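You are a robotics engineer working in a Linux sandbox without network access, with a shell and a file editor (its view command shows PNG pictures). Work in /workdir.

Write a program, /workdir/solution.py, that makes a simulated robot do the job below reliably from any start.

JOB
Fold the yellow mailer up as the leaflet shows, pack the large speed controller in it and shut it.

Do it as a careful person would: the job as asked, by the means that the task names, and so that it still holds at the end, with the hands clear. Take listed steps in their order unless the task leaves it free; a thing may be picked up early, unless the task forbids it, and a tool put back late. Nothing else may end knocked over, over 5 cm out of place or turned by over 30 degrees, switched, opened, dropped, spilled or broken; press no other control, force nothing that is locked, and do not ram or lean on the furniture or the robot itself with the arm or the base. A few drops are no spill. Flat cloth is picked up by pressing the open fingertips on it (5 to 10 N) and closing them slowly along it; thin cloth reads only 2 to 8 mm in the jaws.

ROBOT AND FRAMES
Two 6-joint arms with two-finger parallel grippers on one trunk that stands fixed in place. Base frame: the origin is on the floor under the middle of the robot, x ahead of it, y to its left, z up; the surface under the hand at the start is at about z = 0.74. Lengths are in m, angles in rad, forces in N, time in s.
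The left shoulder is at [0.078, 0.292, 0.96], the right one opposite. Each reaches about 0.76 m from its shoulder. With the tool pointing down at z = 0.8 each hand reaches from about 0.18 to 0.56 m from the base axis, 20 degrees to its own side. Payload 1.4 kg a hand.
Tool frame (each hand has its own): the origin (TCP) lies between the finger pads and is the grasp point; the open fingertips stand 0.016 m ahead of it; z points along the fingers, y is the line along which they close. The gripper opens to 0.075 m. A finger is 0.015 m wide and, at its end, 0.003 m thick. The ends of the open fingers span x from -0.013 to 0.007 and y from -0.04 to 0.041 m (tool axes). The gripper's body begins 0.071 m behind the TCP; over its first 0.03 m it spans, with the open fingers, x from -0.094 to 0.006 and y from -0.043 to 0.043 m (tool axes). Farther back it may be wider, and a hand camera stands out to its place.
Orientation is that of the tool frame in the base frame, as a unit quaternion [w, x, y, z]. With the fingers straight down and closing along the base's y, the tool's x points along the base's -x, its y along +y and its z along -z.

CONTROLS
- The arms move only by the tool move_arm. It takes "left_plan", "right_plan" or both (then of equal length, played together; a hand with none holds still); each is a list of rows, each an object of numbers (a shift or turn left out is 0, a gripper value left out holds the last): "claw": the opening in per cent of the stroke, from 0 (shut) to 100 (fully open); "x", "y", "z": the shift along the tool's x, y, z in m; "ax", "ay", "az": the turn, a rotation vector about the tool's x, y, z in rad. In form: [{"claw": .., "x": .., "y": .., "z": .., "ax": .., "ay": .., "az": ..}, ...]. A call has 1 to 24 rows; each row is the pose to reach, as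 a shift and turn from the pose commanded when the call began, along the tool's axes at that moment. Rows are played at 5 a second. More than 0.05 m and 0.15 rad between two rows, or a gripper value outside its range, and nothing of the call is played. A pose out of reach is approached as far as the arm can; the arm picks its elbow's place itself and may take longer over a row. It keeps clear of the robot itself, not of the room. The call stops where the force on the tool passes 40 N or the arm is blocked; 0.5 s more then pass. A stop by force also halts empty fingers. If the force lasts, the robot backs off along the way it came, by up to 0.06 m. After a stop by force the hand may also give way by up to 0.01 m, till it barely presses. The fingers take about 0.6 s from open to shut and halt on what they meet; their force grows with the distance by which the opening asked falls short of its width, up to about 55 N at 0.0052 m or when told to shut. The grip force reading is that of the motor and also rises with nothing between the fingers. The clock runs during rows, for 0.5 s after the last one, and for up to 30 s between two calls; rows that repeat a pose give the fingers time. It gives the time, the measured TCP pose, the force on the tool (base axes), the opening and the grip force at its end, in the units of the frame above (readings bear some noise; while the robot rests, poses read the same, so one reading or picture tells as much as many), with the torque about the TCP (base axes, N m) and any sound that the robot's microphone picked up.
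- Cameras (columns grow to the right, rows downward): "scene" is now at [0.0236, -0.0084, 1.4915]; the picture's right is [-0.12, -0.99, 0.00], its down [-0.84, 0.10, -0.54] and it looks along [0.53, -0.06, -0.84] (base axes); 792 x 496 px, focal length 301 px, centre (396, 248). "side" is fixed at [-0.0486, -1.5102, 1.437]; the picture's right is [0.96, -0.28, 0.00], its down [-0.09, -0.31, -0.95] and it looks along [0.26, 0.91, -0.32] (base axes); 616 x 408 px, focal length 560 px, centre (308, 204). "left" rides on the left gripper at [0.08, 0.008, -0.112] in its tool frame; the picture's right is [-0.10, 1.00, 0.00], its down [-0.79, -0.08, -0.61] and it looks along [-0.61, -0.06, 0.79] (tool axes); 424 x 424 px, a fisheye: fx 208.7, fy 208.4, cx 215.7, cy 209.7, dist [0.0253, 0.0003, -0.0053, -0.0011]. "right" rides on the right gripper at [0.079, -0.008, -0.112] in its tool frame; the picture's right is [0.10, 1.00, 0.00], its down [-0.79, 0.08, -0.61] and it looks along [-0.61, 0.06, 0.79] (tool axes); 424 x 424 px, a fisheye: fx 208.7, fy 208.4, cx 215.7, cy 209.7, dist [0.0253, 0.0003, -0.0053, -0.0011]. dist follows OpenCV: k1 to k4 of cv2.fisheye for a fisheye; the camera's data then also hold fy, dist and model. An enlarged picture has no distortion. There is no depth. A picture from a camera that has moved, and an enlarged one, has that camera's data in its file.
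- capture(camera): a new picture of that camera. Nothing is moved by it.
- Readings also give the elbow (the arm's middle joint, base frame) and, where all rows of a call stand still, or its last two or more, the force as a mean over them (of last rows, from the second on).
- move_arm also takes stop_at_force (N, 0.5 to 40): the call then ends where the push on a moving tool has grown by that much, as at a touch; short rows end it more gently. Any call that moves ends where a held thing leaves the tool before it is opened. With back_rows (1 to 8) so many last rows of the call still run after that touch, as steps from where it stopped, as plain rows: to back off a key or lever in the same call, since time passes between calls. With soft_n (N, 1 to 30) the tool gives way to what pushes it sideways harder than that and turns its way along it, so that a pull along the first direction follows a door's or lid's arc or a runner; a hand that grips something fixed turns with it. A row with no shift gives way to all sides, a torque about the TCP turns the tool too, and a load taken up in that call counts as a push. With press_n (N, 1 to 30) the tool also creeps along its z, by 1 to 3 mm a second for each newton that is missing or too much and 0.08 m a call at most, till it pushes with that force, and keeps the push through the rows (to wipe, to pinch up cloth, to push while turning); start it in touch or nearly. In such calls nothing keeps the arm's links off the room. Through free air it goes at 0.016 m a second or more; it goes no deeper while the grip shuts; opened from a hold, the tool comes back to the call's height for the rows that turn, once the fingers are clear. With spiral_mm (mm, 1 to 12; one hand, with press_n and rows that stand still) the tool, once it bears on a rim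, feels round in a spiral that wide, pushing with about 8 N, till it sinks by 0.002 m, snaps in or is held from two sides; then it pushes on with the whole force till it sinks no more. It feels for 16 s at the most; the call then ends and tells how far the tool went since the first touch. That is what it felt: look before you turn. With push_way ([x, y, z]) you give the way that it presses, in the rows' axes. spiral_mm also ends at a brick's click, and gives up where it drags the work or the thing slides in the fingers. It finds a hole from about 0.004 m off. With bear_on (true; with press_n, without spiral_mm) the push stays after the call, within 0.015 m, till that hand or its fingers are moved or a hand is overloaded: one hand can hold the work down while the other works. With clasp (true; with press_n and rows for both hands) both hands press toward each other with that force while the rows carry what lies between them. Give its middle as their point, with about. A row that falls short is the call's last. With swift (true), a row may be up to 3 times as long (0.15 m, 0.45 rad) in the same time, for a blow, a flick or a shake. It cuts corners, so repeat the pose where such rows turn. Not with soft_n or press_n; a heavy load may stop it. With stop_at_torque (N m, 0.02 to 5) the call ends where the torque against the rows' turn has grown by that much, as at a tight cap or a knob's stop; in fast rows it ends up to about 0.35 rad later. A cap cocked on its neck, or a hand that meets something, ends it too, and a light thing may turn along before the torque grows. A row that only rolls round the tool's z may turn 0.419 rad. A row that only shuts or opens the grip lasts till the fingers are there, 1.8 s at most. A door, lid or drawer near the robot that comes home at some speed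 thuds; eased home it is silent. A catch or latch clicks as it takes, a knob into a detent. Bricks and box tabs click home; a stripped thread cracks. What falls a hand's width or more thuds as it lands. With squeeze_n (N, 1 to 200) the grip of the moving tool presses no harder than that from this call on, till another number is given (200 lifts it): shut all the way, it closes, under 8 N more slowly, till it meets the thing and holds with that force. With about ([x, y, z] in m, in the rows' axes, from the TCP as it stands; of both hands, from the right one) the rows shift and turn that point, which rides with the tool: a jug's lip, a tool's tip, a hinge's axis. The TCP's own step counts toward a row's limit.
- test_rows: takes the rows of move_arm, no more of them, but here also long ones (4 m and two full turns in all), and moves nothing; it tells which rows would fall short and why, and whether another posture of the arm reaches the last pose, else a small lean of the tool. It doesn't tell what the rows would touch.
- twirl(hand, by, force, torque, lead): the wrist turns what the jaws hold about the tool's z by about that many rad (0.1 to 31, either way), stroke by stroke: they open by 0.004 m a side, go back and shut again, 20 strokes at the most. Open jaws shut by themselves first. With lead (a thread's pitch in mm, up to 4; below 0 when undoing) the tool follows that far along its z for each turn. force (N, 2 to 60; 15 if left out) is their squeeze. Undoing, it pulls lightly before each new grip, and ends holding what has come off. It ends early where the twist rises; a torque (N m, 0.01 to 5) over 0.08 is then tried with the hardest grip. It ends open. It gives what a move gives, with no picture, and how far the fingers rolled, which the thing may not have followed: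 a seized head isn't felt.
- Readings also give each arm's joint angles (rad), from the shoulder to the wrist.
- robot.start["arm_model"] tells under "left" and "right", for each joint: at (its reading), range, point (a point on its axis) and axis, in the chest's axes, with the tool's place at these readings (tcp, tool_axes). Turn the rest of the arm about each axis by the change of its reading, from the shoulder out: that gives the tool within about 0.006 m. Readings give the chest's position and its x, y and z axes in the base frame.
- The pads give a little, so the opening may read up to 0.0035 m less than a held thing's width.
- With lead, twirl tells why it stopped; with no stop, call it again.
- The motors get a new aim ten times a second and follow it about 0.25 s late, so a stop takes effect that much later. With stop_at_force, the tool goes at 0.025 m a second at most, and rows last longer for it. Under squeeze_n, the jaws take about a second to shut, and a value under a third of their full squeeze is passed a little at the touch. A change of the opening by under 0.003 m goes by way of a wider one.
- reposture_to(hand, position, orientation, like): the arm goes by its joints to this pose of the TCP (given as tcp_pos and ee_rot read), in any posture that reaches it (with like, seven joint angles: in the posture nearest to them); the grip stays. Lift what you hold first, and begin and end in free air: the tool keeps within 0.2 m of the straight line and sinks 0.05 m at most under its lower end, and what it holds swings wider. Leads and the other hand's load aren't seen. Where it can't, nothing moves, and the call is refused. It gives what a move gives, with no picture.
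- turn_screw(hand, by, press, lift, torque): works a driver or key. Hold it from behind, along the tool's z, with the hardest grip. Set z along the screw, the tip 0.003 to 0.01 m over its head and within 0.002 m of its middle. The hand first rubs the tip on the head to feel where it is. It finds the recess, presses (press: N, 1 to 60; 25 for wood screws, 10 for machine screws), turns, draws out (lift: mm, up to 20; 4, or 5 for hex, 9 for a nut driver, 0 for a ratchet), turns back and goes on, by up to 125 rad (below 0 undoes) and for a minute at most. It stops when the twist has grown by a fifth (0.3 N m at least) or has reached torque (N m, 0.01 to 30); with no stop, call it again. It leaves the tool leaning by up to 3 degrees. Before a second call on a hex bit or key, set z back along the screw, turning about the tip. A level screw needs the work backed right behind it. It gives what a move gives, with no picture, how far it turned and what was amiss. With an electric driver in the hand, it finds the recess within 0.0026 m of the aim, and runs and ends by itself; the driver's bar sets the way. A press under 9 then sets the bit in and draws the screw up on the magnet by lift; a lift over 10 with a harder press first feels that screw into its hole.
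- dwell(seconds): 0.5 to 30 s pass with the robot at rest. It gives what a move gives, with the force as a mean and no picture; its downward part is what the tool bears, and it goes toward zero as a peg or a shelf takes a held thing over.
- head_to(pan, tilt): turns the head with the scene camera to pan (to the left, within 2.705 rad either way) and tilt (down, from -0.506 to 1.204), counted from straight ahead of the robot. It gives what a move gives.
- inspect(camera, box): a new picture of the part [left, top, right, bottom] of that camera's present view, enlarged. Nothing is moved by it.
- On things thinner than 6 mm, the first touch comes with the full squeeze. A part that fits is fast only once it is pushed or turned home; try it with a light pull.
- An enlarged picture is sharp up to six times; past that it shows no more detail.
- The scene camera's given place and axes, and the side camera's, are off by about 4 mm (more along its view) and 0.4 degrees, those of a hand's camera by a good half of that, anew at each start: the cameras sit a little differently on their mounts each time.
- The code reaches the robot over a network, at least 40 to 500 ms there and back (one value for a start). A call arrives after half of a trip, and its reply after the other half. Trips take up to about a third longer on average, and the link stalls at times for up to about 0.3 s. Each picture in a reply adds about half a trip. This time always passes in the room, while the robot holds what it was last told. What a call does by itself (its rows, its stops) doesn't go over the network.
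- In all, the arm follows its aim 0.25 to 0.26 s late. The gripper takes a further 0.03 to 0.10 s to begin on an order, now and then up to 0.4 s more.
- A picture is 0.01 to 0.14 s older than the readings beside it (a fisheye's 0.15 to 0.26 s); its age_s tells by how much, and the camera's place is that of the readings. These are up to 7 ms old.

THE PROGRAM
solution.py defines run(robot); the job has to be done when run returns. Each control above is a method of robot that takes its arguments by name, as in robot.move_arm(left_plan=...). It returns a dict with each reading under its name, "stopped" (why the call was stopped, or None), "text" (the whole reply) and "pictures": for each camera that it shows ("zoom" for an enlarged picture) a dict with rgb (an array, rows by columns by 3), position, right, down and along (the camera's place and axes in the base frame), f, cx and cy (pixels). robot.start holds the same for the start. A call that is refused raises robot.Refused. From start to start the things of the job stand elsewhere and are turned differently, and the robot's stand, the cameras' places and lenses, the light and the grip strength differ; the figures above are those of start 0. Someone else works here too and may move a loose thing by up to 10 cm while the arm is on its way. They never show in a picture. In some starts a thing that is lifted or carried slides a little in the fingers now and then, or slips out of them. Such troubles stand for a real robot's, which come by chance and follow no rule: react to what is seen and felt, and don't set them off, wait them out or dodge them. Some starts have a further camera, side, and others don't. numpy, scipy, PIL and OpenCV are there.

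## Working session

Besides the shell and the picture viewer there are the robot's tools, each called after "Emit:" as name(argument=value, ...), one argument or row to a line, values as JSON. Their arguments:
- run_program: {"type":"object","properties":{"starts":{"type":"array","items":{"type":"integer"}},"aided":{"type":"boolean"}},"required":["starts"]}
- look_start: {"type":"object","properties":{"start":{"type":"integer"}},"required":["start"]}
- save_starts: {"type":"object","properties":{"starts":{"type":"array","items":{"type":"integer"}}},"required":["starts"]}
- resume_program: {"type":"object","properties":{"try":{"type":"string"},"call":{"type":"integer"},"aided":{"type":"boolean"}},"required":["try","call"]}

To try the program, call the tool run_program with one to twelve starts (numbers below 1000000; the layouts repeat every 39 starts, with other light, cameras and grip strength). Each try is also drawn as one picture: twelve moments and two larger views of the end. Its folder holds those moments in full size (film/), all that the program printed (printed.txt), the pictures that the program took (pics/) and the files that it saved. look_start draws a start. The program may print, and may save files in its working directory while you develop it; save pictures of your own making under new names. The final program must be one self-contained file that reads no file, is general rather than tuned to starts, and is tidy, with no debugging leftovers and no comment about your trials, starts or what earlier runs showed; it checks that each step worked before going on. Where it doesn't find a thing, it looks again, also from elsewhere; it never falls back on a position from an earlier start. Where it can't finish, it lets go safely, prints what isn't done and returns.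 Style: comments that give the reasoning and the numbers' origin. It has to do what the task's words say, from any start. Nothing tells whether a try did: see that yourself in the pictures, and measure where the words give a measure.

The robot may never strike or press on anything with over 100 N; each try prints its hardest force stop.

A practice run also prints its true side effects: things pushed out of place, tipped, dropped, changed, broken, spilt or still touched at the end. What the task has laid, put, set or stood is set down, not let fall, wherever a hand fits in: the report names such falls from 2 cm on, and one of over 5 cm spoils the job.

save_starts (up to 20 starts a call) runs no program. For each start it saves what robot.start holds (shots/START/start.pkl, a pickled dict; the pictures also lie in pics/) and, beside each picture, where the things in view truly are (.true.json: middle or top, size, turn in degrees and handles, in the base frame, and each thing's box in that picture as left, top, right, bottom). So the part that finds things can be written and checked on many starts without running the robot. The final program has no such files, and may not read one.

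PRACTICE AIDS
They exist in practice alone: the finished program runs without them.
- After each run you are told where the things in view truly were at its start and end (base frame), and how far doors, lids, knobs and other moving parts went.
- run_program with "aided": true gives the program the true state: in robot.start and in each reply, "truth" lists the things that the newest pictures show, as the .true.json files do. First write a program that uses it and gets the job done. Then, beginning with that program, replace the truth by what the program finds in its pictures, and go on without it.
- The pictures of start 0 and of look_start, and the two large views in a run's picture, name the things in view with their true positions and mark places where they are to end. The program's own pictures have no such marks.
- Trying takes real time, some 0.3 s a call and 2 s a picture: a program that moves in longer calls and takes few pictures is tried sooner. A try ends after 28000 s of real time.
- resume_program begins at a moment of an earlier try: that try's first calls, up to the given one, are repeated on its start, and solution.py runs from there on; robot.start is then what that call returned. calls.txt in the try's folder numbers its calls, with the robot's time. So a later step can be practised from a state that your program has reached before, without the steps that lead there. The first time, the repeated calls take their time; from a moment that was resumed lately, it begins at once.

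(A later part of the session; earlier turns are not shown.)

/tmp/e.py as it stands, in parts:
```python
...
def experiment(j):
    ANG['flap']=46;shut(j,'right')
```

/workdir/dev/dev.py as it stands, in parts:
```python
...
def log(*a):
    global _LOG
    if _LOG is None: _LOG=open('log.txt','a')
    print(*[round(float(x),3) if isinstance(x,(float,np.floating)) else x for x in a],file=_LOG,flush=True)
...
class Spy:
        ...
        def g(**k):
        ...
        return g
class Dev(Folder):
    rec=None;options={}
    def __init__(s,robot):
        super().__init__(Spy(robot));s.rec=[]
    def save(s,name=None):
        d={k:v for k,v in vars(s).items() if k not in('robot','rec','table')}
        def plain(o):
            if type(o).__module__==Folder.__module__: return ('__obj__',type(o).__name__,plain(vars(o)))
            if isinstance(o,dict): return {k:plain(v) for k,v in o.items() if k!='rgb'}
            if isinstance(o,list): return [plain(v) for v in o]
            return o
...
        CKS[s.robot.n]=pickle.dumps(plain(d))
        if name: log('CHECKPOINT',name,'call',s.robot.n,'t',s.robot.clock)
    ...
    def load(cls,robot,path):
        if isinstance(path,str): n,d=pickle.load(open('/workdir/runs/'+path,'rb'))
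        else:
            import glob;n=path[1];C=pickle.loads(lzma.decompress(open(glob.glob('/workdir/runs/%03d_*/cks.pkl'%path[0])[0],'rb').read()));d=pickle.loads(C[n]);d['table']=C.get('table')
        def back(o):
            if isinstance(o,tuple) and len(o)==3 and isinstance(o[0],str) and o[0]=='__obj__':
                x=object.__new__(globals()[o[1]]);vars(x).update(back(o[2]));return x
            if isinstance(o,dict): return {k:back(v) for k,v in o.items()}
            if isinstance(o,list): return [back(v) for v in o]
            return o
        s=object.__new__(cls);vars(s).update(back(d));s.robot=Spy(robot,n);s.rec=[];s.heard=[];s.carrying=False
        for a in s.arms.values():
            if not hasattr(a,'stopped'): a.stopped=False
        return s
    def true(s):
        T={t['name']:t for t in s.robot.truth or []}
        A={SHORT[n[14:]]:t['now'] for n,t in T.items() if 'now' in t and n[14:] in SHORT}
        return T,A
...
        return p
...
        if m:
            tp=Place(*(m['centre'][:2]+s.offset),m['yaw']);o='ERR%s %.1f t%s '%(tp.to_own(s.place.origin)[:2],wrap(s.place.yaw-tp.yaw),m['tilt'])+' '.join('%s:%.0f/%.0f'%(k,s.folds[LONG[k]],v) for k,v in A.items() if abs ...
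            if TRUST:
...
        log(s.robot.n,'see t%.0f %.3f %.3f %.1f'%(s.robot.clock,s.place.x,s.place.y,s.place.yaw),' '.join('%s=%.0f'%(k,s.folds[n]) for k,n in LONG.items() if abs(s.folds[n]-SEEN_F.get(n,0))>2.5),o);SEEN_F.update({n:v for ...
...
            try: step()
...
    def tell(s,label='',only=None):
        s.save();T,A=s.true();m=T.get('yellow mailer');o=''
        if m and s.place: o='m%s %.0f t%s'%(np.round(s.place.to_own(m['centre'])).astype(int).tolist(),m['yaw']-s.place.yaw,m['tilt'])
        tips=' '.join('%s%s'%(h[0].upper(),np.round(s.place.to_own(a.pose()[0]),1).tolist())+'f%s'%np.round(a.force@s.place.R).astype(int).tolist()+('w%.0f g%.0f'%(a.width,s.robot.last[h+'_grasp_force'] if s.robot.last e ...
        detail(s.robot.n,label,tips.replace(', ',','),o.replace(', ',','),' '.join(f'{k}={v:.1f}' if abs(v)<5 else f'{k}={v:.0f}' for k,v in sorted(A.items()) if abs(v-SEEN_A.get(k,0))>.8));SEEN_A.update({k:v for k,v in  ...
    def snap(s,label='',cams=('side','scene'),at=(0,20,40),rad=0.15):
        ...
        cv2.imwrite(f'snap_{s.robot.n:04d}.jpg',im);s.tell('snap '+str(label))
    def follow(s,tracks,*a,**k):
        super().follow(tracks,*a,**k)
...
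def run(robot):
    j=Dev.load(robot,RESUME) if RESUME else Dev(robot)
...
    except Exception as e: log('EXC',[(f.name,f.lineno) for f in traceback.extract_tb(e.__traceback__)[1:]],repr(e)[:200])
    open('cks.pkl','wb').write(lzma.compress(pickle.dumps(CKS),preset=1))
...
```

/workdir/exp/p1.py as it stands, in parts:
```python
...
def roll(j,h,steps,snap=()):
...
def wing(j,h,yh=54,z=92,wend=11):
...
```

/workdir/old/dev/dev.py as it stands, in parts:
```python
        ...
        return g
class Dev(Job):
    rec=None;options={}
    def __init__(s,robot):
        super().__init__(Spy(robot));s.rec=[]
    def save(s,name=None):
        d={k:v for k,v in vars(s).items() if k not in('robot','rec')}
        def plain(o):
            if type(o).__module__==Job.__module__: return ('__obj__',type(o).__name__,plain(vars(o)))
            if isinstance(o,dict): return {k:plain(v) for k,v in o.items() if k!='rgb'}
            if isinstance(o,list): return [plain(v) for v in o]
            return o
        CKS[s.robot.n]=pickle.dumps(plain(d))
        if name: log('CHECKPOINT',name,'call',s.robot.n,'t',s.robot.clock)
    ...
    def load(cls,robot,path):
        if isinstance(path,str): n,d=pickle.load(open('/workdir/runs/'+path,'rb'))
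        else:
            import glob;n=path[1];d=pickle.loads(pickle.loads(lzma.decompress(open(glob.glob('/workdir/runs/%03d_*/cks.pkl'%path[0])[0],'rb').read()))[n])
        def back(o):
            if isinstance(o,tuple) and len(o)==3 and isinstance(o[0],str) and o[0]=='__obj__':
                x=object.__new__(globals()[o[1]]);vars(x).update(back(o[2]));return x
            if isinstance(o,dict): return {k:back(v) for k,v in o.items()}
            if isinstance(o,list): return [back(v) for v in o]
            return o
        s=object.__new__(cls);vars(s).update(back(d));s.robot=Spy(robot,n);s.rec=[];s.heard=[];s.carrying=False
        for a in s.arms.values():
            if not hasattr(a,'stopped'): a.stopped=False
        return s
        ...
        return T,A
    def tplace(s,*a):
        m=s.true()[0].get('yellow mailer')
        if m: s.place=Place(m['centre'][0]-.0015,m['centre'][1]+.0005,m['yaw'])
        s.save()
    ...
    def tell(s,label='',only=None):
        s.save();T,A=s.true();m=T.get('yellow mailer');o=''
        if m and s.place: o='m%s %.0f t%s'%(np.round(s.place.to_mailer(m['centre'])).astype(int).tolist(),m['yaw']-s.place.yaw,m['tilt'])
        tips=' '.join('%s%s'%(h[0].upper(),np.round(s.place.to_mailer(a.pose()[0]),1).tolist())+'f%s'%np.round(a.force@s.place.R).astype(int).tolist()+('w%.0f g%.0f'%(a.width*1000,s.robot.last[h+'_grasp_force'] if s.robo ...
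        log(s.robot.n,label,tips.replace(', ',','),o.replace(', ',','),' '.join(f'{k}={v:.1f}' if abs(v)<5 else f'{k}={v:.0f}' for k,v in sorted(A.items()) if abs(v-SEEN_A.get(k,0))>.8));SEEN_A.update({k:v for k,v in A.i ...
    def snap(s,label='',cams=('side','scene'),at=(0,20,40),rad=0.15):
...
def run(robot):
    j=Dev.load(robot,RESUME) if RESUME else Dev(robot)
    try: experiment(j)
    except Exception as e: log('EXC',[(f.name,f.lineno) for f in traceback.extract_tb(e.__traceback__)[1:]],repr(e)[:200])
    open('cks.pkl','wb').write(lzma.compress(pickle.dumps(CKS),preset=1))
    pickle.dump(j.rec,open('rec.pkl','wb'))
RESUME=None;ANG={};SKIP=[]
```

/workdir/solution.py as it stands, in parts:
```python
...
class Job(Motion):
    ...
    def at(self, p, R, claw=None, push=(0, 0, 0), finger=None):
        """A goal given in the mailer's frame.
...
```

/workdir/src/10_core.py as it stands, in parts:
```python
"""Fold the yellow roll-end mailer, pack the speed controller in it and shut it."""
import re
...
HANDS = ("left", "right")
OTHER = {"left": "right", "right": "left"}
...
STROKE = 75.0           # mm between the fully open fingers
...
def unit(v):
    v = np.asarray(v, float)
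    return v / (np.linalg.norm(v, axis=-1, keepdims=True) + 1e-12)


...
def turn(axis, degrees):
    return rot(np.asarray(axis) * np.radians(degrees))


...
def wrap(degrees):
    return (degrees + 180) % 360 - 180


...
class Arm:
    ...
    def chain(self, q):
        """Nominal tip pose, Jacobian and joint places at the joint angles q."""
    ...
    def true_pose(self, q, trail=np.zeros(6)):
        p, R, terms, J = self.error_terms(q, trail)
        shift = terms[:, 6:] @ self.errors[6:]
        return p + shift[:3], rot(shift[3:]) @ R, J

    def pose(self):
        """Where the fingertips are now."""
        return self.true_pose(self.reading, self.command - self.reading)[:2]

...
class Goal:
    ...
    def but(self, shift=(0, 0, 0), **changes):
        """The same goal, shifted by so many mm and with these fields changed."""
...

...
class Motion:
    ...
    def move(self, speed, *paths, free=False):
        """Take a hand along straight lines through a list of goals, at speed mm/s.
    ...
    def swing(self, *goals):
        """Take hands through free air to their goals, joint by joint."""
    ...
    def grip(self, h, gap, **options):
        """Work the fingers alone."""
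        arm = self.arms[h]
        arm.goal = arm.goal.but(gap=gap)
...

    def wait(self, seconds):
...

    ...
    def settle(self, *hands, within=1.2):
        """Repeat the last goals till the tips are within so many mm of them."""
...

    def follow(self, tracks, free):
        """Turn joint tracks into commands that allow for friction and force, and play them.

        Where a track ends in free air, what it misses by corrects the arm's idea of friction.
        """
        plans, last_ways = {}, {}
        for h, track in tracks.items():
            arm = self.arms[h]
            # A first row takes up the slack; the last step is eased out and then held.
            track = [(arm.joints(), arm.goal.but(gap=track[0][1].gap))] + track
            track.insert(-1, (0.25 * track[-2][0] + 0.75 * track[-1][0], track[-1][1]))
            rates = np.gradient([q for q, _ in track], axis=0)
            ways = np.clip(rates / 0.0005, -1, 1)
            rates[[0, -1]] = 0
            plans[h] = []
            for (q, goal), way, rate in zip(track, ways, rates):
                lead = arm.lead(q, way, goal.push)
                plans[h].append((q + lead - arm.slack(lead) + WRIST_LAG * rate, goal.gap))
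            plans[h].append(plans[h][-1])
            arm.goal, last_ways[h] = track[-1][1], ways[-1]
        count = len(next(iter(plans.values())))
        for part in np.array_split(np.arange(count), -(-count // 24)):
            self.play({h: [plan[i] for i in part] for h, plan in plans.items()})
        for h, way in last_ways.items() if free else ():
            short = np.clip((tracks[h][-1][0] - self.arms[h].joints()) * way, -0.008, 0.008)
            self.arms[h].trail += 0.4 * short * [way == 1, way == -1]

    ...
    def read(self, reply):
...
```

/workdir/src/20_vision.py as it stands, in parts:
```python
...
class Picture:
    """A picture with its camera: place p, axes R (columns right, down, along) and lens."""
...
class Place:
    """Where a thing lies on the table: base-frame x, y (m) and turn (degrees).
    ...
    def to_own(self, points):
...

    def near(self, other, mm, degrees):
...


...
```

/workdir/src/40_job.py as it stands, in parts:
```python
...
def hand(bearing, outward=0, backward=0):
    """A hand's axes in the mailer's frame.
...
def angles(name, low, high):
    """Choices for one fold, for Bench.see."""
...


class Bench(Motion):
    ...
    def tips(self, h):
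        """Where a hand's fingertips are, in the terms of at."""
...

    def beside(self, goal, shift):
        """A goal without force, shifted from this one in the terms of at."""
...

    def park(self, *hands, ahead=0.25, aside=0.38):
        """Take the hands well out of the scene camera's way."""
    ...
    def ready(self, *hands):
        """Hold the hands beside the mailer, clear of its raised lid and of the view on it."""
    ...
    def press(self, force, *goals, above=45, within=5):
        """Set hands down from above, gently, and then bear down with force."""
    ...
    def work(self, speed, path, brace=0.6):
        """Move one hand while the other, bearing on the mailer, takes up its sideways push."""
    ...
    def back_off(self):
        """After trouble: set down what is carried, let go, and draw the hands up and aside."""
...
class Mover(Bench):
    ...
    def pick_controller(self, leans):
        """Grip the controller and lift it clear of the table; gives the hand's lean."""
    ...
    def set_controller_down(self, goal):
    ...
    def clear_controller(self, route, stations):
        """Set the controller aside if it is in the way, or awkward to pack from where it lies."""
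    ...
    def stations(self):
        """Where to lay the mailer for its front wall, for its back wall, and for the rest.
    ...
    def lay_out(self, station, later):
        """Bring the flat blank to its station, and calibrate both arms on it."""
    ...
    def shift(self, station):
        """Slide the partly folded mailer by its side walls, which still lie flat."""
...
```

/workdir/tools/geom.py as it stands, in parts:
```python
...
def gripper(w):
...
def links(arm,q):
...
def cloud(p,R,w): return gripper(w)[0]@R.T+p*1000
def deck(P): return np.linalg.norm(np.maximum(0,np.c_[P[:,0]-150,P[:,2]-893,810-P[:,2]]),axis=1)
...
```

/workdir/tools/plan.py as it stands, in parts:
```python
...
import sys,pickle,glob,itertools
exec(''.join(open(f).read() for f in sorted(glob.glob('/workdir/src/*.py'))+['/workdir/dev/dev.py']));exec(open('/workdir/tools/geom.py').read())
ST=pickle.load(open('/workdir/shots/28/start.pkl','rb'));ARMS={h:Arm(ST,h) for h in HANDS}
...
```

```bash
cd /workdir && cat > src/50_steps.py <<'EOF'


# ---------------------------------------------------------------- folding
#
# Lengths are in mm in the mailer's frame, with x toward the side of the hand that works.
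# A crease yields at about 0.2 N m per 100 mm and springs back to about 0.6 of the angle it was
# bent to, so a fold that is to stay at 90 degrees is bent to 150.  The arms give way sideways
# by some 6 mm per newton, so each path names the force that its crease should take.

def polar(hinge, out, radius, angle, off=0):
    """A point of a panel that lay flat toward out and is folded up by angle; off lies outside."""
    return hinge + turn(np.cross(out, Z), angle) @ (radius * out - off * Z)


def inward(out, angle):
    """The way that folds such a panel further."""
    return turn(np.cross(out, Z), angle) @ Z


def on_lid(lid, radius, off=0):
    """A point of the lid in front of the backstop, with the lid so many degrees from upright."""
    return polar((-15, 51.5, 54.4), Y, radius, 90 + lid, off)


def tilted(toward_robot, outward):
    """A hand that closes along y, turned about the lid's crease."""
    return turn(X, toward_robot) @ hand(360, outward)


class Folder(Mover):
    """The steps of the leaflet."""

    def pry(self, h, hinge, out, length, bearing, rest=0, top=28, squeeze=15):
        """Raise a panel that no finger fits under.

        One finger stands on the card behind the crease, the other squeezes the panel's cut
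        edge, and the hand tips over the first to carry that edge up.
        """
        reach, rise = length * np.cos(np.radians(rest)), length * np.sin(np.radians(rest))
        behind = min(70 - reach - 0.1 * rise, 50)   # leaves the outer finger 5 mm beyond the edge

        def goal(lean, width, gap, force):
            return self.at(h, polar(hinge - behind * out + 4.5 * Z, out, width / 2, lean),
                           turn(np.cross(out, Z), lean) @ hand(bearing), gap, -force * Z)

        def squeezing(lean):
            across = rise + 1.5 + behind * np.sin(np.radians(lean))
            width = behind * np.cos(np.radians(lean)) + np.sqrt(max(length**2 - across**2, 0))
            return goal(lean, width, 7.5, 22)
        self.press(22, goal(-3, STROKE, STROKE, 0), above=30 + rise, within=1.5)
        self.options = {"squeeze_n": squeeze}
        self.move(20, squeezing(-3))
        self.wait(0.5)
        self.move(25, [squeezing(lean) for lean in np.linspace(0, top, 4)[1:]])
        self.move(60, [goal(top, gap, gap, 11)
                       for gap in np.linspace(self.arms[h].width, STROKE, 4)[1:]])
        self.options = {"squeeze_n": 200}
        self.lift(h, by=65)
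        self.park(h)

    def loosen(self, h):
        """Pry up the end of a side wall, so that a finger can get under it later."""
        name = h + " inner"

        def step():
            self.folds[name] = 6
            self.pry(h, (140, -25, 0), X, 53.7, 270)
        self.ensure(f"loosen the {h} wall", lambda: self.folds[name] > 3.5, step, self.see)

    def loosen_back(self):
        """The same for the back wall, by its ear, since the lid hangs on its own edge."""
        def step():
            self.folds["back"] = 5
            self.pry("left", (96, 51.5, 0), Y, 49, 355, top=20)
        self.ensure("loosen the back wall", lambda: self.folds["back"] > 3.5, step, self.see)

    def crease(self, h, hinge, out, R, aim):
        """Press a wall down toward the floor till it is bent to aim, and let it rise."""
        def goal(angle, force):
            return self.at(h, polar(hinge, out, 42, angle, 5), R,
                           push=force * unit(inward(out, angle) - Z))
        for more, force in ((0, 10), (5, 14), (8, 17), (10, 20), (12, 23), (14, 26)):
            self.move(40, goal(aim + more, force))
            along, up = (self.tips(h) - hinge) @ np.column_stack([out, Z])
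            if np.degrees(np.arctan2(up, along) + 6 / np.hypot(up, along)) > aim:
                break
        self.move(60, goal(aim + more, 0.8 * force))
        self.wait(4)        # the crease goes on setting for a few seconds
        self.move(50, [goal(angle, part * force)
                       for angle, part in ((148, 0.5), (138, 0.15), (120, 0), (105, 0))])

    def raise_front(self):
        def pry():
            rest = max(self.folds["front"], 0)
            self.folds["front"] += 15
            self.pry("left", (55, -51.5, 0), -Y, 52.9, 360, rest, 30, 15 if rest < 8 else 11)

        def fold():
            rest = self.folds["front"]
            hinge, R = np.array([42, -51.5, 1.5]), hand(360, 30, -5)
            self.ready()
            self.press(22, self.at("right", (50, 22, 6), hand(360, 35, -5)))
            self.swing(self.at("left", (42, -100, 90), R))
            self.move(80, self.at("left", (42, -100, min(36, 0.62 * rest)), R))
            self.work(40, [self.at("left", polar(hinge, -Y, 42, angle, 5), R,
                                   push=force * unit(inward(-Y, angle) - 0.6 * Z))
                           for angle, force in ((90, 3), (105, 5), (120, 7), (135, 8))])
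            self.crease("left", hinge, -Y, R, next(aims))
            self.folds.update({"front": 88, "left front ear": -16, "right front ear": -16})
            self.move(60, self.at("left", (42, -72, 45), R))
            self.lift(*HANDS, by=70)
            self.ready()

        def look():
            self.see(angles("front", 0, 105))
        aims = iter((145, 149, 153))
        # From 45 degrees on, a fingertip pushes the wall up instead of jamming on its edge.
        self.ensure("pry up the front wall", lambda: self.folds["front"] > 45, pry, look, 7)
        self.ensure("fold the front wall", lambda: self.folds["front"] > 82, fold, look)

    def raise_back(self):
        """Swing the back wall up by the lid, whose length keeps the force small."""
        def hinge(angle):
            return np.array([np.interp(angle, (90, 125), (48, 25)), 51.5, 1.5])

        def axes(angle):
            return hand(270, np.interp(angle, (100, 135), (45, 20)),
                        np.interp(angle, (20, 70), (-20, 0)))

        def goal(angle, radius=163, moment=200, slide=0):
            way = inward(Y, angle) + slide * inward(Y, angle + 90)
            return self.at("left", polar(hinge(angle), Y, radius, angle, 5), axes(angle),
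                           push=moment / radius * way)

        def lift():
            self.press(16, self.at("right", (30, 5, 6), hand(360, 28, -14)), above=65)
            # In under the tuck flap from its side, behind the wing.
            self.swing(self.at("left", (95, 217, 60), axes(0)))
            self.move(60, self.at("left", (85, 217, 9), axes(0)), free=True)
            self.settle("left")
            self.move(30, [self.at("left", p, axes(0)) for p in ((66, 217, 9), (50, 214, 22))])
            self.folds["back"] = 46
            self.move(70, [goal(angle) for angle in range(15, 91, 15)])
            self.move(100, [goal(angle, moment=0) for angle in (75, 60, 45, 38)]
                      + [self.beside(goal(38), (110, 0, 0))])
            self.lift("right", by=70)
            self.ready()

        def fold():
            # The lid will sweep over the floor, so the right hand holds its side wall instead.
            self.press(22, self.at("right", (174, 0, 6.5), hand(360, 38), 67))
            start = goal(min(self.folds["back"] - 8, 60), moment=0)
            self.swing(self.beside(start, (110, 0, 0)))
            self.move(100, start, free=True)
            # The finger slides down the lid onto the wall, or the lid's crease would give.
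            self.move(60, [goal(60, 163, 100), goal(75), goal(90, 158, 250, 0.5)]
                      + [goal(angle, radius, 300, 1) for angle, radius in
                         ((105, 135), (120, 110), (130, 85), (135, 62), (138, 44))])
            self.crease("left", hinge(140), Y, axes(140), next(aims))
            self.folds.update({"back": 87, "left back ear": -12, "right back ear": -12})
            self.move(70, [self.at("left", (40, 62, 47), hand(270, 35, 3)),
                           self.at("left", (70, 85, 60), hand(270, 45, 3)),
                           self.at("left", (170, 85, 100), hand(270, 45))])
            self.lift("right")
            self.ready()

        def look():
            self.see(angles("back", 0, 105))
        aims = iter((145, 149, 153))
        self.ensure("lift the back wall", lambda: self.folds["back"] > 30, lift, look)
        self.ensure("fold the back wall", lambda: self.folds["back"] > 80, fold, look)

    def poke_ear(self, h, end):
        """Turn an ear in with the shut fingers, low down so that its wall is not pushed over."""
        def axes(angle):
            # These leans keep the hand clear of the lid and the walls all the way round.
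            if end == "back":
                knots = (-30, 0, 50, 100)
                table = (386, 388, 388, 365), (50, 48, 42, 34), (-30, -26, -24, -20)
            else:
                knots, table = (0, 50, 100), ((370, 372, 365), (44, 45, 42), (-20, -16, 0))
            return hand(*(np.interp(angle, knots, row) for row in table))

        def goal(angle):
            along, outside = (turn(Z, -sign * angle) @ axis for axis in (X, sign * Y))
            height = np.interp(angle, (-30, 0, 50, 90, 140), (15, 13, 18, 20, 15))
            push = (-outside * np.interp(angle, (-25, 0, 60, 110), (0, 1.6, 1.6, 1.2))
                    - Z * np.interp(angle, (60, 120), (0, 1.2)))
            return self.at(h, (80, sign * 52, height) + 38 * along + 7 * outside, axes(angle),
                           push=push)
        sign, top = (1, 162) if end == "back" else (-1, 146)
        self.swing(self.beside(goal(0), (35, 0, 30)).but(R=goal(-30).R))
        self.move(80, [self.beside(goal(-30), x * X) for x in (35, 3)], free=True)
        self.folds[f"{h} {end} ear"] = 84
        self.move(45, [goal(angle) for angle in np.linspace(-15, top, 11)])
        self.wait(2)
        self.move(70, [self.beside(goal(angle), 0 * X) for angle in np.linspace(top - 15, 75, 4)]
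                  + [self.beside(goal(70), 50 * X)])

    def fold_ears(self, h):
        def still_out():
            return [end for end in ("back", "front") if self.folds[f"{h} {end} ear"] < 72]

        def step():
            self.press(14, self.at(OTHER[h], (39, 5, 6), hand(360, 30, -14)), above=65)
            for end in still_out():
                self.poke_ear(h, end)
            self.lift(OTHER[h], by=70)
            self.ready()

        def look():
            self.see(angles(h + " back ear", -30, 120), angles(h + " front ear", -30, 120))
        self.ensure(f"turn in the {h} ears", lambda: not still_out(), step, look)

    def square_walls(self, h):
        """Nudge the back and front walls upright, so that their ears lie low under the roll."""
        def goal(x, y, z, force=0):
            return self.at(h, (x, y, z), hand(270, 45, 8 * (y > 0)), push=force * Y)
        self.swing(goal(160, 75, 60))
        self.move(80, goal(66, 75, 34), free=True)
        self.move(30, goal(66, 55, 34, -1))
        self.move(100, [goal(66, 75, 34), goal(150, 75, 45), goal(150, -85, 40),
                        goal(66, -85, 30)], free=True)
        self.move(30, goal(66, -72, 30, 1))     # here the fingers' wide side touches the wall
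        self.move(100, [goal(66, -85, 30), goal(150, -85, 45)])

    def raise_side(self, h):
        """Slip a fingertip under the loosened side wall and swing it up; it stays half way."""
        def goal(p, push=(0, 0, 0)):
            return self.at(h, p, hand(270, 45, -19), 45, push, finger=X)
        hinge = (83.3, -27, 1.5)
        self.swing(goal((207, -27, 40)))
        self.move(60, goal((207, -27, 8)), free=True)
        self.settle(h)
        self.move(30, [goal((196, -27, 8)), goal((180, -27, 11))])
        self.move(60, [goal(polar(hinge, X, 95, angle, 3), 2 * inward(X, angle))
                       for angle in (15, 30, 45, 60, 75, 85)])
        self.move(80, [goal(polar(hinge, X, 100, 60, 3)), goal(polar(hinge, X, 140, 45, 3))])

    def roll_goal(self, h, angle):
        """The inner finger on the inner wall, when that has turned by angle from flat.

        The ears stop the outer wall at 90 degrees; from there on the two creases of the wall's
        top bend, and the outer finger closes in to keep the outer wall upright.
        """
        if angle <= 90:
            p = polar((83.3, -19, 1.5), X, 87, angle, 2)
        else:
            crease = polar((83.3, -19, 54.5), X, 6.8, 45 + angle / 2)
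            p = polar(crease, X, 27, angle, np.interp(angle, (180, 270), (3, 1.5)))
        lean = np.interp(angle, (40, 90), (20, 12))
        to_outer = (np.interp(angle, (180, 215), (102, 85)) - p[0]) / np.cos(np.radians(lean))
        gap = np.interp(angle, (40, 90), (0, 55)) if angle <= 90 else min(55, to_outer)
        push = inward(X, min(angle, 170)) * np.interp(angle, (40, 90, 115, 180, 215),
                                                      (0, 1, 4, 7, 6))
        if angle > 170:
            push[0] = -np.interp(angle, (170, 225), (1.4, 3))
        return self.at(h, p, hand(270, lean, -20), gap, push, finger=-X)

    def latch(self, h):
        """Pinch the inner wall against the outer, and draw it down till its tab clicks home."""
        def goal(z, gap, down=0, lean=-2):
            return self.at(h, (85, -19, z), hand(270, lean, -20), gap, -down * Z, finger=X)
        self.heard = []
        self.move(30, [goal(24, 36, 2, 4), goal(16, 36, 1)])
        self.move(15, [goal(16, gap) for gap in (31, 26, 22, 18, 15, 13)]
                  + [goal(15, 9, 3), goal(12, 9, 7), goal(8, 9, 10)])
        # A wall that has not latched springs open, and would cling between half-open fingers.
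        gap, aside = (30, 0) if "click" in self.heard else (STROKE, 8)
        free = self.at(h, (self.tips(h)[0], -19, 10), hand(270, 0, -20), 15)
        self.move(60, free)
        self.move(20, self.beside(free, aside * X).but(gap=gap))
        self.move(60, self.beside(free, (aside, 0, 75)).but(gap=gap))
        self.move(120, self.beside(free, (130, -20, 100)).but(gap=gap))

    def fold_side(self, h):
        def folds(outer, top, inner):
            return {h + " outer": outer, h + " top": top, h + " inner": inner}

        def step():
            # With its camera toward the robot, the holding hand is narrow toward the other.
            holder = self.at(OTHER[h], (36, -16, 5.5), hand(270, 12, -18))
            self.swing(self.beside(holder, (120, -10, 90)))
            self.press(20, holder, above=70)
            if self.folds[h + " outer"] < 25:
                if self.folds[OTHER[h] + " outer"] < 25:
                    self.square_walls(h)
                self.raise_side(h)
            if self.folds[h + " top"] + self.folds[h + " inner"] < 60:
                start = self.roll_goal(h, 28)
                self.move(80, [self.beside(start, (40, 0, 10)), start])
                self.work(40, [self.roll_goal(h, angle) for angle in range(45, 211, 15)])
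            else:
                # A wall that was rolled and sprang back only needs standing up again.
                path = [self.at(h, (x, -19, z), hand(270, 32, -20), gap, finger=X) for x, z, gap in
                        ((150, 80, 75), (135, 25, 75), (105, 35, 75), (85, 42, 75), (85, 42, 50))]
                self.swing(path[0])
                self.work(40, path[1:] + [self.roll_goal(h, angle) for angle in (195, 210)])
            self.lift(OTHER[h], by=80)
            self.move(120, self.beside(holder, (130, -10, 100)))
            self.folds.update(folds(89.5, 83, 96))
            self.latch(h)
            self.ready()

        def look():
            self.see([folds(outer, *rest) for outer in range(0, 91, 4) for rest in
                      ((0, 6), (20, 20), (40, 35), (54, 45), (54, 65), (70, 80), (83, 96))])
        self.ensure(f"lock the {h} wall", lambda: self.folds[h + " outer"] > 80
                    and self.folds[h + " top"] + self.folds[h + " inner"] > 160, step, look)

    def fold_wing(self, h):
        """Sweep a wing round with one finger while the other passes behind the lid; then pinch."""
        def axes(angle):
            return (turn(Z, np.interp(angle, (0, 90), (6, 0)))
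                    @ hand(np.interp(angle, (45, 120), (350, 360)), 60))

        def sweep(angle):
            along, outside = (turn(Z, -angle) @ axis for axis in (X, Y))
            return self.at(h, (72.2, 54, 92) + 33 * along + 5 * outside, axes(angle),
                           np.interp(angle, (0, 90, 135), (38, 49, 38)),
                           -outside * np.interp(angle, (-15, 15, 90), (0, 4, 4.5)), finger=-Y)

        def pinch(gap, force=0, x=50):
            return self.at(h, (x, 57, 92), axes(135), gap, -force * X, finger=Y)

        def step():
            holder = self.at(OTHER[h], (40, -8, 6), hand(360, 22, -16))
            self.swing(self.beside(holder, (80, -40, 80)))
            self.press(22, holder, above=55)
            self.swing(self.beside(sweep(-30), 35 * X))
            self.move(80, self.beside(sweep(-30), 4 * X), free=True)
            self.folds[name] = 93
            self.work(40, [sweep(angle) for angle in range(-15, 136, 15)], 0.5)
            self.move(20, [pinch(28, 2.5), pinch(22, 1.5), pinch(16, 1), pinch(next(gaps))])
            self.wait(2)
            self.move(40, [pinch(30), pinch(45), pinch(55), pinch(55, x=110)])
            self.lift(OTHER[h], by=70)
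            self.ready()
        name, gaps = h + " wing", iter((11, 9, 7))
        self.ensure(f"fold the {name}", lambda: self.folds[name] > 85, step,
                    lambda: self.see(angles(name, -15, 120)))

    def pack(self):
        def is_inside():
            x, y, _ = self.place.to_own(self.controller.origin)
            return abs(x) < 35 and -8 < y < 22      # which leaves the tuck flap its way down

        def step():
            if not self.controller.near(self.place, 90, 180):
                self.clear_controller([], [self.place])
            # At this lean the hand fits between the front wall and the upright lid.
            R = hand(270, 0, -self.pick_controller([30]))
            # Low over the table, over the side wall in front of the wing, and in.
            way = [(150, -55, 30), (145, -55, 80), (0, -55, 80)]
            if not self.controller.near(self.place, 90, 180):
                self.move(90, [self.at("right", p, R) for p in way + [(0, -4, 72)]])
            self.settle("right")
            self.set_controller_down(self.at("right", (0, -4, 13), R))
            self.move(120, [self.at("right", (x, -70, 100), R, 60) for x in (0, 150)])
            self.ready("right")

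        def look():
            self.see()
            self.find_controller()
        self.find_controller()
        self.ensure("pack the speed controller", is_inside, step, look, 4)

    def plant_backstop(self):
        """Stand the left fingers on the table behind the box, which is too light to stay put."""
        stop = self.at("left", (8, 62, 5), hand(270, 50, 1))
        self.swing(self.beside(stop, (170, 20, 60)))
        self.move(100, [self.beside(stop, (20, 20, 20)), stop.but(6 * Z)], free=True)
        self.settle("left")
        self.move(15, [stop.but(push=-force * Z) for force in (0, 6, 12)])

    def clear_backstop(self):
        stop = self.arms["left"].goal
        self.lift("left", by=8)
        self.move(100, [self.beside(stop, (20, 20, 20)), self.beside(stop, (170, 20, 60))])
        self.ready()

    def fold_flap(self):
        """Take the tuck flap between the fingers and turn it forward about its crease.

        It is bent no further than the tuck needs, since its spring is what holds the lid shut.
        """
        def goal(angle, gap, effort=0, radius=7):
            crease = (-15, np.interp(angle, (25, 80), (58, 68)), 154)
            return self.at("right", polar(crease, Y, radius, 90 + angle), tilted(angle, 38), gap,
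                           1.5 * effort * (Y - Z))

        def step():
            self.plant_backstop()
            self.swing(self.beside(goal(8, 50), (100, 0, 40)))
            self.move(80, [self.beside(goal(8, 50), (20, 0, 30)), goal(8, 50)], free=True)
            self.move(60, [goal(8, gap) for gap in (40, 30, 22, 15, 10, 6)])
            self.folds["flap"] = 45
            top = next((angle for angle in (80, 77, 74) if self.reach(goal(angle, 0)) is not None),
                       70)
            self.move(70, [goal(25, 4.5, 0.5)] + [goal(angle, 4.5, 1) for angle in (40, 55, top)])
            self.wait(2)
            self.move(70, [goal(55, 6, 0.5), goal(44, 12)])
            self.grip("right", 25)
            self.move(70, goal(44, 25, radius=75))
            self.move(120, self.beside(goal(44, 25, radius=75), (130, -30, 0)))
            self.clear_backstop()
        self.ensure("fold the tuck flap", lambda: self.folds["flap"] > 33, step,
                    lambda: self.see(angles("lid", -12, 45), angles("flap", 0, 70)))

    def straddle(self, lid, flap, push=(0, 0), radius=30, off=3):
        """The front finger on the flap and, once the lid leans, the rear finger on the lid."""
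        tilt = np.interp(lid, (0, 35, 55, 72), (20, 5, 8, 20))
        p, normal = polar(on_lid(lid, 99.6), Y, radius, 90 + lid + flap, off), inward(Y, 90 + lid)
        gap = (on_lid(lid, 0, 2) - p) @ normal / (turn(X, tilt) @ Y @ normal)
        gap += np.interp(flap, (74, 97), (25, 0))
        return self.at("right", p, tilted(tilt, 24), np.clip(gap, 35, STROKE), (0, *push),
                       finger=-Y)

    def felt_lid(self):
        """The lid's angle, from where the rear finger stands on it."""
        arm = self.arms["right"]
        across = arm.pose()[1][:, 1] @ self.place.R
        _, y, z = self.tips("right") + across * np.sign(across[1]) * arm.width / 2 - on_lid(0, 0)
        return np.degrees(np.arctan2(-y, z - 2))

    def tuck(self):
        """Draw the lid down by its flap, steer the flap inside the front wall, and press home."""
        def on_top(lid, gap, tilt, down, back=0):
            return self.at("right", on_lid(lid, 68, 3), tilted(tilt, 24), gap, (0, back, -down),
                           finger=Y)
        rest, bent = self.folds["back"] + self.folds["lid"] - 90, self.folds["flap"]
        self.plant_backstop()
        over = self.straddle(rest, bent, radius=45, off=35)
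        self.swing(self.beside(over, (130, -30, 10)))
        self.move(100, [over] + [self.straddle(rest, bent, off=off) for off in (22, 9)], free=True)
        self.settle("right")
        self.move(30, [self.straddle(rest + 1, bent + 3),
                       self.straddle(rest + 8, bent + 16, (-0.5, -1.5))])
        # The flap's edge passes the wall's top with the lid at 64 degrees, and is inside it
        # if bent by over 104.  What the hand lags by at each stage adds to its push.
        more = np.zeros(2)
        for lid, flap, push in ((15, 74, (0, -3)), (27, 84, (1, -3)), (38, 97, (1.8, -3)),
                                (48, 110, (2.2, -3)), (57, 116, (2.2, -3)), (70, 114, (2.2, -5.5)),
                                (71, 114, (2.2, -6.5)), (72, 114, (2.2, -8)), (72, 114, (2.2, -11))):
            if flap > bent + 20 and self.felt_lid() < 66.5:
                self.move(30, self.straddle(max(lid, rest + 10), flap, push + more))
                arm = self.arms["right"]
                more += ((arm.goal.p - arm.pose()[0]) @ self.place.R)[1:] * (60, 100)
        # Tipping the hand back draws the front finger up out of the box before it opens.
        lid = max(self.felt_lid() + 3, 72)
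        self.folds.update(lid=91, flap=88)
        self.move(30, [on_top(lid, 54, 10, 6, 2), on_top(lid, 62, 0, 6, 1),
                       on_top(lid + 2, 70, -3, 6, 0.5), on_top(92, 70, -8, 10, 0.5)])
        self.wait(2)
        self.lift("right", by=25)
        # The flap has pressed the front wall outward on its way down: stand it up again.
        self.move(80, [self.at("right", (-25, -95, z), tilted(20, 24)) for z in (85, 42)])
        self.move(25, self.at("right", (-25, -52, 42), tilted(20, 24), push=2 * Y))
        self.move(80, [self.at("right", p, tilted(20, 24)) for p in ((-25, -85, 50), (90, -90, 90))])
        self.clear_backstop()

    def shut(self):
        def look():
            self.see([{"lid": lid, "flap": flap} for lid in range(-6, 70, 4)
                      for flap in range(30, 100, 8)]
                     + [{"lid": lid, "flap": 178 - lid} for lid in range(70, 95, 3)])
        self.ensure("shut the lid", lambda: self.folds["lid"] > 85, self.tuck, look, 4)

    def do_job(self):
        self.survey()
        front, back, rest = self.stations()
        self.lay_out(front, [back, rest])
        self.loosen_back()
        for h in HANDS:
            self.loosen(h)
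        self.raise_front()
        self.shift(back)
        self.raise_back()
        self.shift(rest)
        for fold in (self.fold_ears, self.fold_side, self.fold_wing):
            self.find_controller()
            self.clear_controller([], [self.place])
            for h in ("right", "left"):
                fold(h)
        self.pack()
        self.fold_flap()
        self.shut()
        self.park()
EOF
cat > src/60_run.py <<'EOF'


def run(robot):
    folder = Folder(robot)
    try:
        folder.do_job()
        print("The mailer is folded, the speed controller is in it and the lid is shut.")
    except (Failed, robot.Refused) as error:
        print(f"The mailer is not packed and shut: {error}.")
        with suppress(Failed, robot.Refused):
            folder.back_off()
EOF
sed -i 's/^import re$/import re\nfrom contextlib import suppress/' src/10_core.py
python3 - <<'PYEOF'
s=open('/workdir/dev/dev.py').read()
s=s.replace("class Dev(Job)","class Dev(Folder)").replace("Job.__module__","Folder.__module__").replace("to_mailer","to_own").replace("a.width*1000","a.width").replace("a.width>.002","a.width>2")
a=s.index("    def tplace(");b=s.index("    def tell(")
s=s[:a]+'''    def close_up(s,*a):
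        s.robot.pic=super().close_up(*a);return s.robot.pic
    def hand_picture(s,h):
        p=super().hand_picture(h)
        if s.arms[h].gap>50: s.keep('hand',p,place=vars(s.controller))
        return p
    def keep(s,kind,pic,**k):
        pickle.dump(dict(pic={**vars(pic),'rgb':pic.rgb.astype('u1')},truth=s.true(),**k),open('%s_%04d.pkl'%(kind,s.robot.n),'wb'))
    def find_blank(s):
        super().find_blank();m=s.true()[0].get('yellow mailer')
        if m: s.offset=s.place.origin[:2]-m['centre'][:2]
        log(s.robot.n,'blank %.3f %.3f %.1f'%(s.place.x,s.place.y,s.place.yaw),s.offset*1000 if m else '');s.save()
    def find_controller(s):
        try: super().find_controller()
        finally: s.keep('ctl',s.robot.pic,place=vars(s.controller) if s.controller else None)
        c=s.true()[0].get('large speed controller');p=s.controller
        log(s.robot.n,'ctl %.3f %.3f %.0f'%(p.x,p.y,p.yaw),(c['centre'],c['yaw'],c['tilt']) if c else '');s.save()
    def survey(s):
        super().survey();s.keep('table',s.scene,place=vars(s.place),ctl=vars(s.controller));log('table %.2f %.2f'%(s.table.near,s.table.right),['%.3f %.3f'%(p.x,p.y) for p in s.stations()])
    def see(s,*ch):
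        before=dict(place=vars(s.place),folds=dict(s.folds),choices=ch);err=None
        try: super().see(*ch)
        except Failed as e: err=e
        s.keep('see',s.robot.pic,offset=getattr(s,'offset',0),**before);T,A=s.true();m=T.get('yellow mailer');o=''
        if m:
            tp=Place(*(m['centre'][:2]+s.offset),m['yaw']);o='ERR%s %.1f t%s '%(tp.to_own(s.place.origin)[:2],wrap(s.place.yaw-tp.yaw),m['tilt'])+' '.join('%s:%.0f/%.0f'%(k,s.folds[LONG[k]],v) for k,v in A.items() if abs(s.folds[LONG[k]]-v)>3.5)
            if TRUST:
                if err or not s.place.near(tp,2,1): s.place=tp;s.folds=before['folds']
                s.folds.update({LONG[k]:v for k,v in A.items()});err=None
        log(s.robot.n,'see t%.0f %.3f %.3f %.1f'%(s.robot.clock,s.place.x,s.place.y,s.place.yaw),' '.join('%s=%.0f'%(k,s.folds[n]) for k,n in LONG.items() if abs(s.folds[n]-SEEN_F.get(n,0))>2.5),o);SEEN_F.update({n:v for n,v in s.folds.items() if abs(v-SEEN_F.get(n,0))>2.5});s.save()
        if err: raise err
    def ensure(s,what,done,step,look,*a):
        def logged():
            log(s.robot.n,'>>',what);s.save()
            try: step()
            except Exception as e: log('  TROUBLE',[f.name for f in traceback.extract_tb(e.__traceback__)[1:-1]],repr(e)[:200]);raise
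        super().ensure(what,done,logged,look,*a)
    def calibrate(s,h):
        super().calibrate(h);log(s.robot.n,'cal',h,len(s.arms[h].sightings))
'''+s[b:]
s=s.replace("        log(s.robot.n,label,tips","        detail(s.robot.n,label,tips")
a=s.index("    def follow(");b=s.index("def run(")
s=s[:a]+'''    def follow(s,tracks,*a,**k):
        super().follow(tracks,*a,**k)
        fr=[f for f in traceback.extract_stack()[:-1] if f.name not in('move','swing','follow','work','settle')][-1]
        s.tell('%s:%d'%(fr.name,fr.lineno)+''.join(' lag%s'%np.round((s.arms[h].pose()[0]-s.arms[h].goal.p)@s.place.R*1000).astype(int) for h in tracks)) if s.place else 0
def detail(*a): print(*a,file=open('detail.txt','a'))
LONG={'F':'front','B':'back','lid':'lid','flap':'flap',**{h[0]+b:h+' '+a for h in HANDS for a,b in{'outer':'O','top':'T','inner':'I','front ear':'fe','back ear':'be','wing':'w'}.items()}};SEEN_F={};TRUST=True
'''+s[b:]
s=s.replace("    pickle.dump(j.rec,open('rec.pkl','wb'))\n","").replace("    try: experiment(j)\n","    try: experiment(j);log('DONE')\n")
s=s.replace("if k not in('robot','rec')}","if k not in('robot','rec','table')}").replace("        CKS[s.robot.n]=","        if s.table and 'table' not in CKS: CKS['table']=plain(s.table)\n        CKS[s.robot.n]=")
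s=s.replace("d=pickle.loads(pickle.loads(lzma.decompress(open(glob.glob('/workdir/runs/%03d_*/cks.pkl'%path[0])[0],'rb').read()))[n])","C=pickle.loads(lzma.decompress(open(glob.glob('/workdir/runs/%03d_*/cks.pkl'%path[0])[0],'rb').read()));d=pickle.loads(C[n]);d['table']=C.get('table')")
open('/workdir/dev/dev.py','w').write(s)
PYEOF
cat tools/geom.py | head -40
```

```text
from scipy.spatial import cKDTree
def _box(x,y,z,st=6):
    P=np.array(np.meshgrid(*[np.linspace(a,b,max(2,int((b-a)/st)+1)) for a,b in(x,y,z)])).reshape(3,-1).T
    return P[np.any((P==[x[0],y[0],z[0]])|(P==[x[1],y[1],z[1]]),1)]
_G={}
def gripper(w):
    w=int(round(w))
    if w not in _G:
        f=[]
        for u in list(np.arange(0,30,2.))+list(np.arange(30,78,4.)):
            h=np.interp(u,[0,3,27,63,75],[1.5,3,7.7,23,23]);x0=np.interp(u,[0,75],[-5,-94]) if 0 else np.interp(u,[0,20,35,50,62,75],[-5,-24,-39,-58,-78,-94])
            for s in(-1,1):
                for x in np.linspace(x0,6,max(3,int((6-x0)/4))):
                    for y in(0,h): f.append((x,s*(w/2+y),-u))
        r=40+23*w/75
        a=np.radians(np.arange(0,360,15))
        parts=dict(finger=np.array(f),rack=_box((-94,6),(-r,r),(-103,-78)),motor=np.array([(-44+28*np.cos(t),28*np.sin(t),-z) for t in a for z in range(103,150,7)]),
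          cam=np.vstack([_box((68,100),(-20,20),(-152,-120)),[(x,0,-125-(x+16)*.1) for x in range(-16,70,5)]]))
        _G[w]=np.vstack(list(parts.values())),np.concatenate([[k]*len(v) for k,v in parts.items()])
    return _G[w]
def links(arm,q):
    at=arm.chain(q)[3]*1000;t=np.linspace(0,1,10,endpoint=False)[:,None]
    return np.vstack([at[i]+t*(at[i+1]-at[i]) for i in range(2,5)]+[at[5:]])
def cloud(p,R,w): return gripper(w)[0]@R.T+p*1000
def deck(P): return np.linalg.norm(np.maximum(0,np.c_[P[:,0]-150,P[:,2]-893,810-P[:,2]]),axis=1)
_DT={}
def _dt(name):
    if name not in _DT:
        im=np.ones((900,900),'u1');cv2.fillPoly(im,[np.round((np.array(PANELS[name][3])+450)*16).astype('i4')],0,shift=4)
        _DT[name]=cv2.distanceTransform(im,cv2.DIST_L2,5)
    return _DT[name]
def panel_dist(P,angles,skip=()):
    out={}
    for n,(R,t) in panel_frames(angles).items():
        if n in skip: continue
        L=(P-t)@R;ij=np.clip(np.round(L[:,:2]+450).astype(int),0,899)
        out[n]=np.hypot(_dt(n)[ij[:,1],ij[:,0]],np.maximum(0,np.abs(L[:,2]-1.5)-1.5))
    return out
def box_clear(p,R,w,angles,skip=(),beyond=12):
    """tip p (mm) and axes R in the mailer's frame -> (distance, panel, distance along tool)"""
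```

```bash
cd /workdir && cat > tools/dry.py <<'EOF'
# offline kinematic dry run of the whole job: dry.py starts...
import sys,pickle,glob,json,traceback
from multiprocessing import Pool
src=''.join(open(f).read() for f in sorted(glob.glob('/workdir/src/*.py')));exec(src);exec(open('/workdir/tools/geom.py').read())
class FakeRobot:
    Refused=KeyError
    def __init__(s,st): s.start=st
    def __getattr__(s,n): return lambda **k: {'text':''}
class Dry(Folder):
    def read(s,*a): pass
    def find_blank(s): pass
    def find_controller(s): pass
    def hand_picture(s,h): return None
    def see(s,*a): pass
    def calibrate(s,h):
        super().calibrate(h);s.arms[h].sightings=[0]*s.n;s.out.append('cal%d'%s.n) if s.n<8 else 0;s.n=0
    def set_controller_down(s,g):
        super().set_controller_down(g);b=np.degrees(np.arctan2(g.R[1,0],g.R[0,0]));s.controller=Place(*(g.p-turn(Z,b)@X*.009)[:2],b)
        if not s.controller.near(s.place,50,180): s.out.append('ctl(%.2f,%.2f)'%(s.controller.x,s.controller.y))
    def slide(s,*a): super().slide(*a);s.out.append('s')
    def back_off(s): raise
    def grip(s,h,gap,**o):
        super().grip(h,gap,**o)
        if o: s.arms[h].width=46
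    def play(s,plans,**o):
        for i in range(len(next(iter(plans.values())))):
            for h in plans: s.arms[h].command,s.arms[h].gap=plans[h][i];s.arms[h].width=46 if s.carrying and h=='right' else s.arms[h].gap
            if i%3==0:
                P={h:cloud(*a.chain(a.command)[:2],a.width)[::3] for h,a in s.arms.items()};Lk={h:links(a,a.command) for h,a in s.arms.items()}
                s.note('keep',min(cKDTree(Lk['left']).query(Lk['right'])[0].min()-105,*[cKDTree(Lk[h]).query(P[OTHER[h]])[0].min()-55 for h in HANDS]),5)
                s.note('deck',min(deck(P[h]).min() for h in HANDS)-10,3)
    def note(s,kind,v,lim):
        if v<lim: k=kind+':'+s.where;s.bad[k]=min(s.bad.get(k,999),v)
    def follow(s,tracks,*a,**k):
        fr=[f for f in traceback.extract_stack() if f.filename=='<string>' and f.name not in('move','swing','follow','press','lift','settle','work')][-1];s.where='%s%d'%(fr.name,fr.lineno)
        super().follow(tracks,False);n=len(next(iter(tracks.values())))
        for i in list(range(0,n,3))+[n-1]:
            for h in tracks: s.arms[h].reading=tracks[h][i][0];s.arms[h].width=46 if s.carrying and h=='right' else tracks[h][i][1].gap
            P={h:cloud(*a.true_pose(a.reading)[:2],a.width) for h,a in s.arms.items()}
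            s.note('hands',cKDTree(P['left']).query(P['right'][::2],distance_upper_bound=30)[0].min(),8)
            for h in tracks:
                a=s.arms[h];s.note('lim',100*np.abs(a.limits-a.reading[:,None]).min(),4)
                s.note('table',P[h][gripper(a.width)[0][:,2]<-30,2].min()-740,8)
                s.env.append((fr.name,h,(P[h][::9]-s.place.origin*1000).astype('i2')))
def one(n):
    global fit_camera,fit_controller
    st=pickle.load(open(f'/workdir/shots/{n}/start.pkl','rb'));d=json.load(open(f'/workdir/shots/{n}/pics/000_scene.true.json'));d=d if isinstance(d,list) else d['things'];T={t['name']:t for t in d}
    j=Dry(FakeRobot(st));j.bad={};j.out=[];j.env=[];j.n=0;j.scene=Picture(st['pictures']['scene'])
    f=glob.glob(f'/workdir/tables/{n}.pkl')
    if f: vars(j.scene).update(pickle.load(open(f[0],'rb'))['pic']);j.scene.rgb=np.float32(j.scene.rgb)
    j.place,j.controller=[Place(*T[k]['centre'][:2],T[k]['yaw']) for k in('yellow mailer','large speed controller')]
    def fit_camera(*a): j.n+=1;return 0
    fit_controller=lambda *a:j.controller
    if not f:
        old=j.survey
        def sv(): old();j.table.far[:]=j.table.near+.42;j.table.taken[:]=(j.table.grid[...,1]<j.table.right-.08)|(j.table.grid[...,0]<j.table.near)
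        j.survey=sv
    try: j.do_job()
    except Failed as e: j.out.append('FAIL %s %s'%(e,['%s%d'%(f.name,f.lineno) for f in traceback.extract_tb(e.__traceback__) if f.filename=='<string>'][-4:-1]))
    return n,j.out,j.bad,j.env,['%.2f,%.2f'%(p.x,p.y) for p in j.stations()[:2]]
if __name__=='__main__':
    R=Pool().map(one,[int(a) for a in sys.argv[1:]] or range(39));B={}
    for n,out,bad,env,st in R:
        print(n,*st,*out,end='; ')
        for k,v in bad.items(): B.setdefault(k,[]).append((round(v),n))
    print()
    for k,v in B.items(): print(k,len(v),sorted(v)[:3])
    pickle.dump([r[3] for r in R[:4]],open('/tmp/env.pkl','wb'))
EOF
nproc; time python3 tools/dry.py 28 8 16 17 12 34
```

```text
2
28 0.33,0.07 0.33,0.07 ctl(0.57,-0.19) s cal7 s; 8 0.32,0.07 0.32,0.07 ctl(0.57,-0.19) s s s cal7 s; 16 0.43,0.07 0.36,0.07 ctl(0.59,-0.19) s cal7 cal5 FAIL the right hand cannot reach [0.404, -0.072, 0.752] ['step1311', 'pry1299', 'move268']; 17 0.32,0.07 0.32,0.07 FAIL the speed controller is out of reach ['ensure1048', 'ensure1045', 'set_aside1175']; 12 0.33,0.07 0.33,0.07 ctl(0.58,-0.16) FAIL the hands do not reach the mailer ['ensure1048', 'ensure1045', 'stroke1218']; 34 0.41,0.07 0.36,0.07 ctl(0.57,-0.24) s cal7 cal5 FAIL the right hand cannot reach [0.388, -0.092, 0.814] ['pry1302', 'lift1011', 'move268']; 
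hands:poke_ear1439 2 [(6, 8), (6, 28)]
real	0m9.189s
user	0m16.196s
sys	0m0.288s
```

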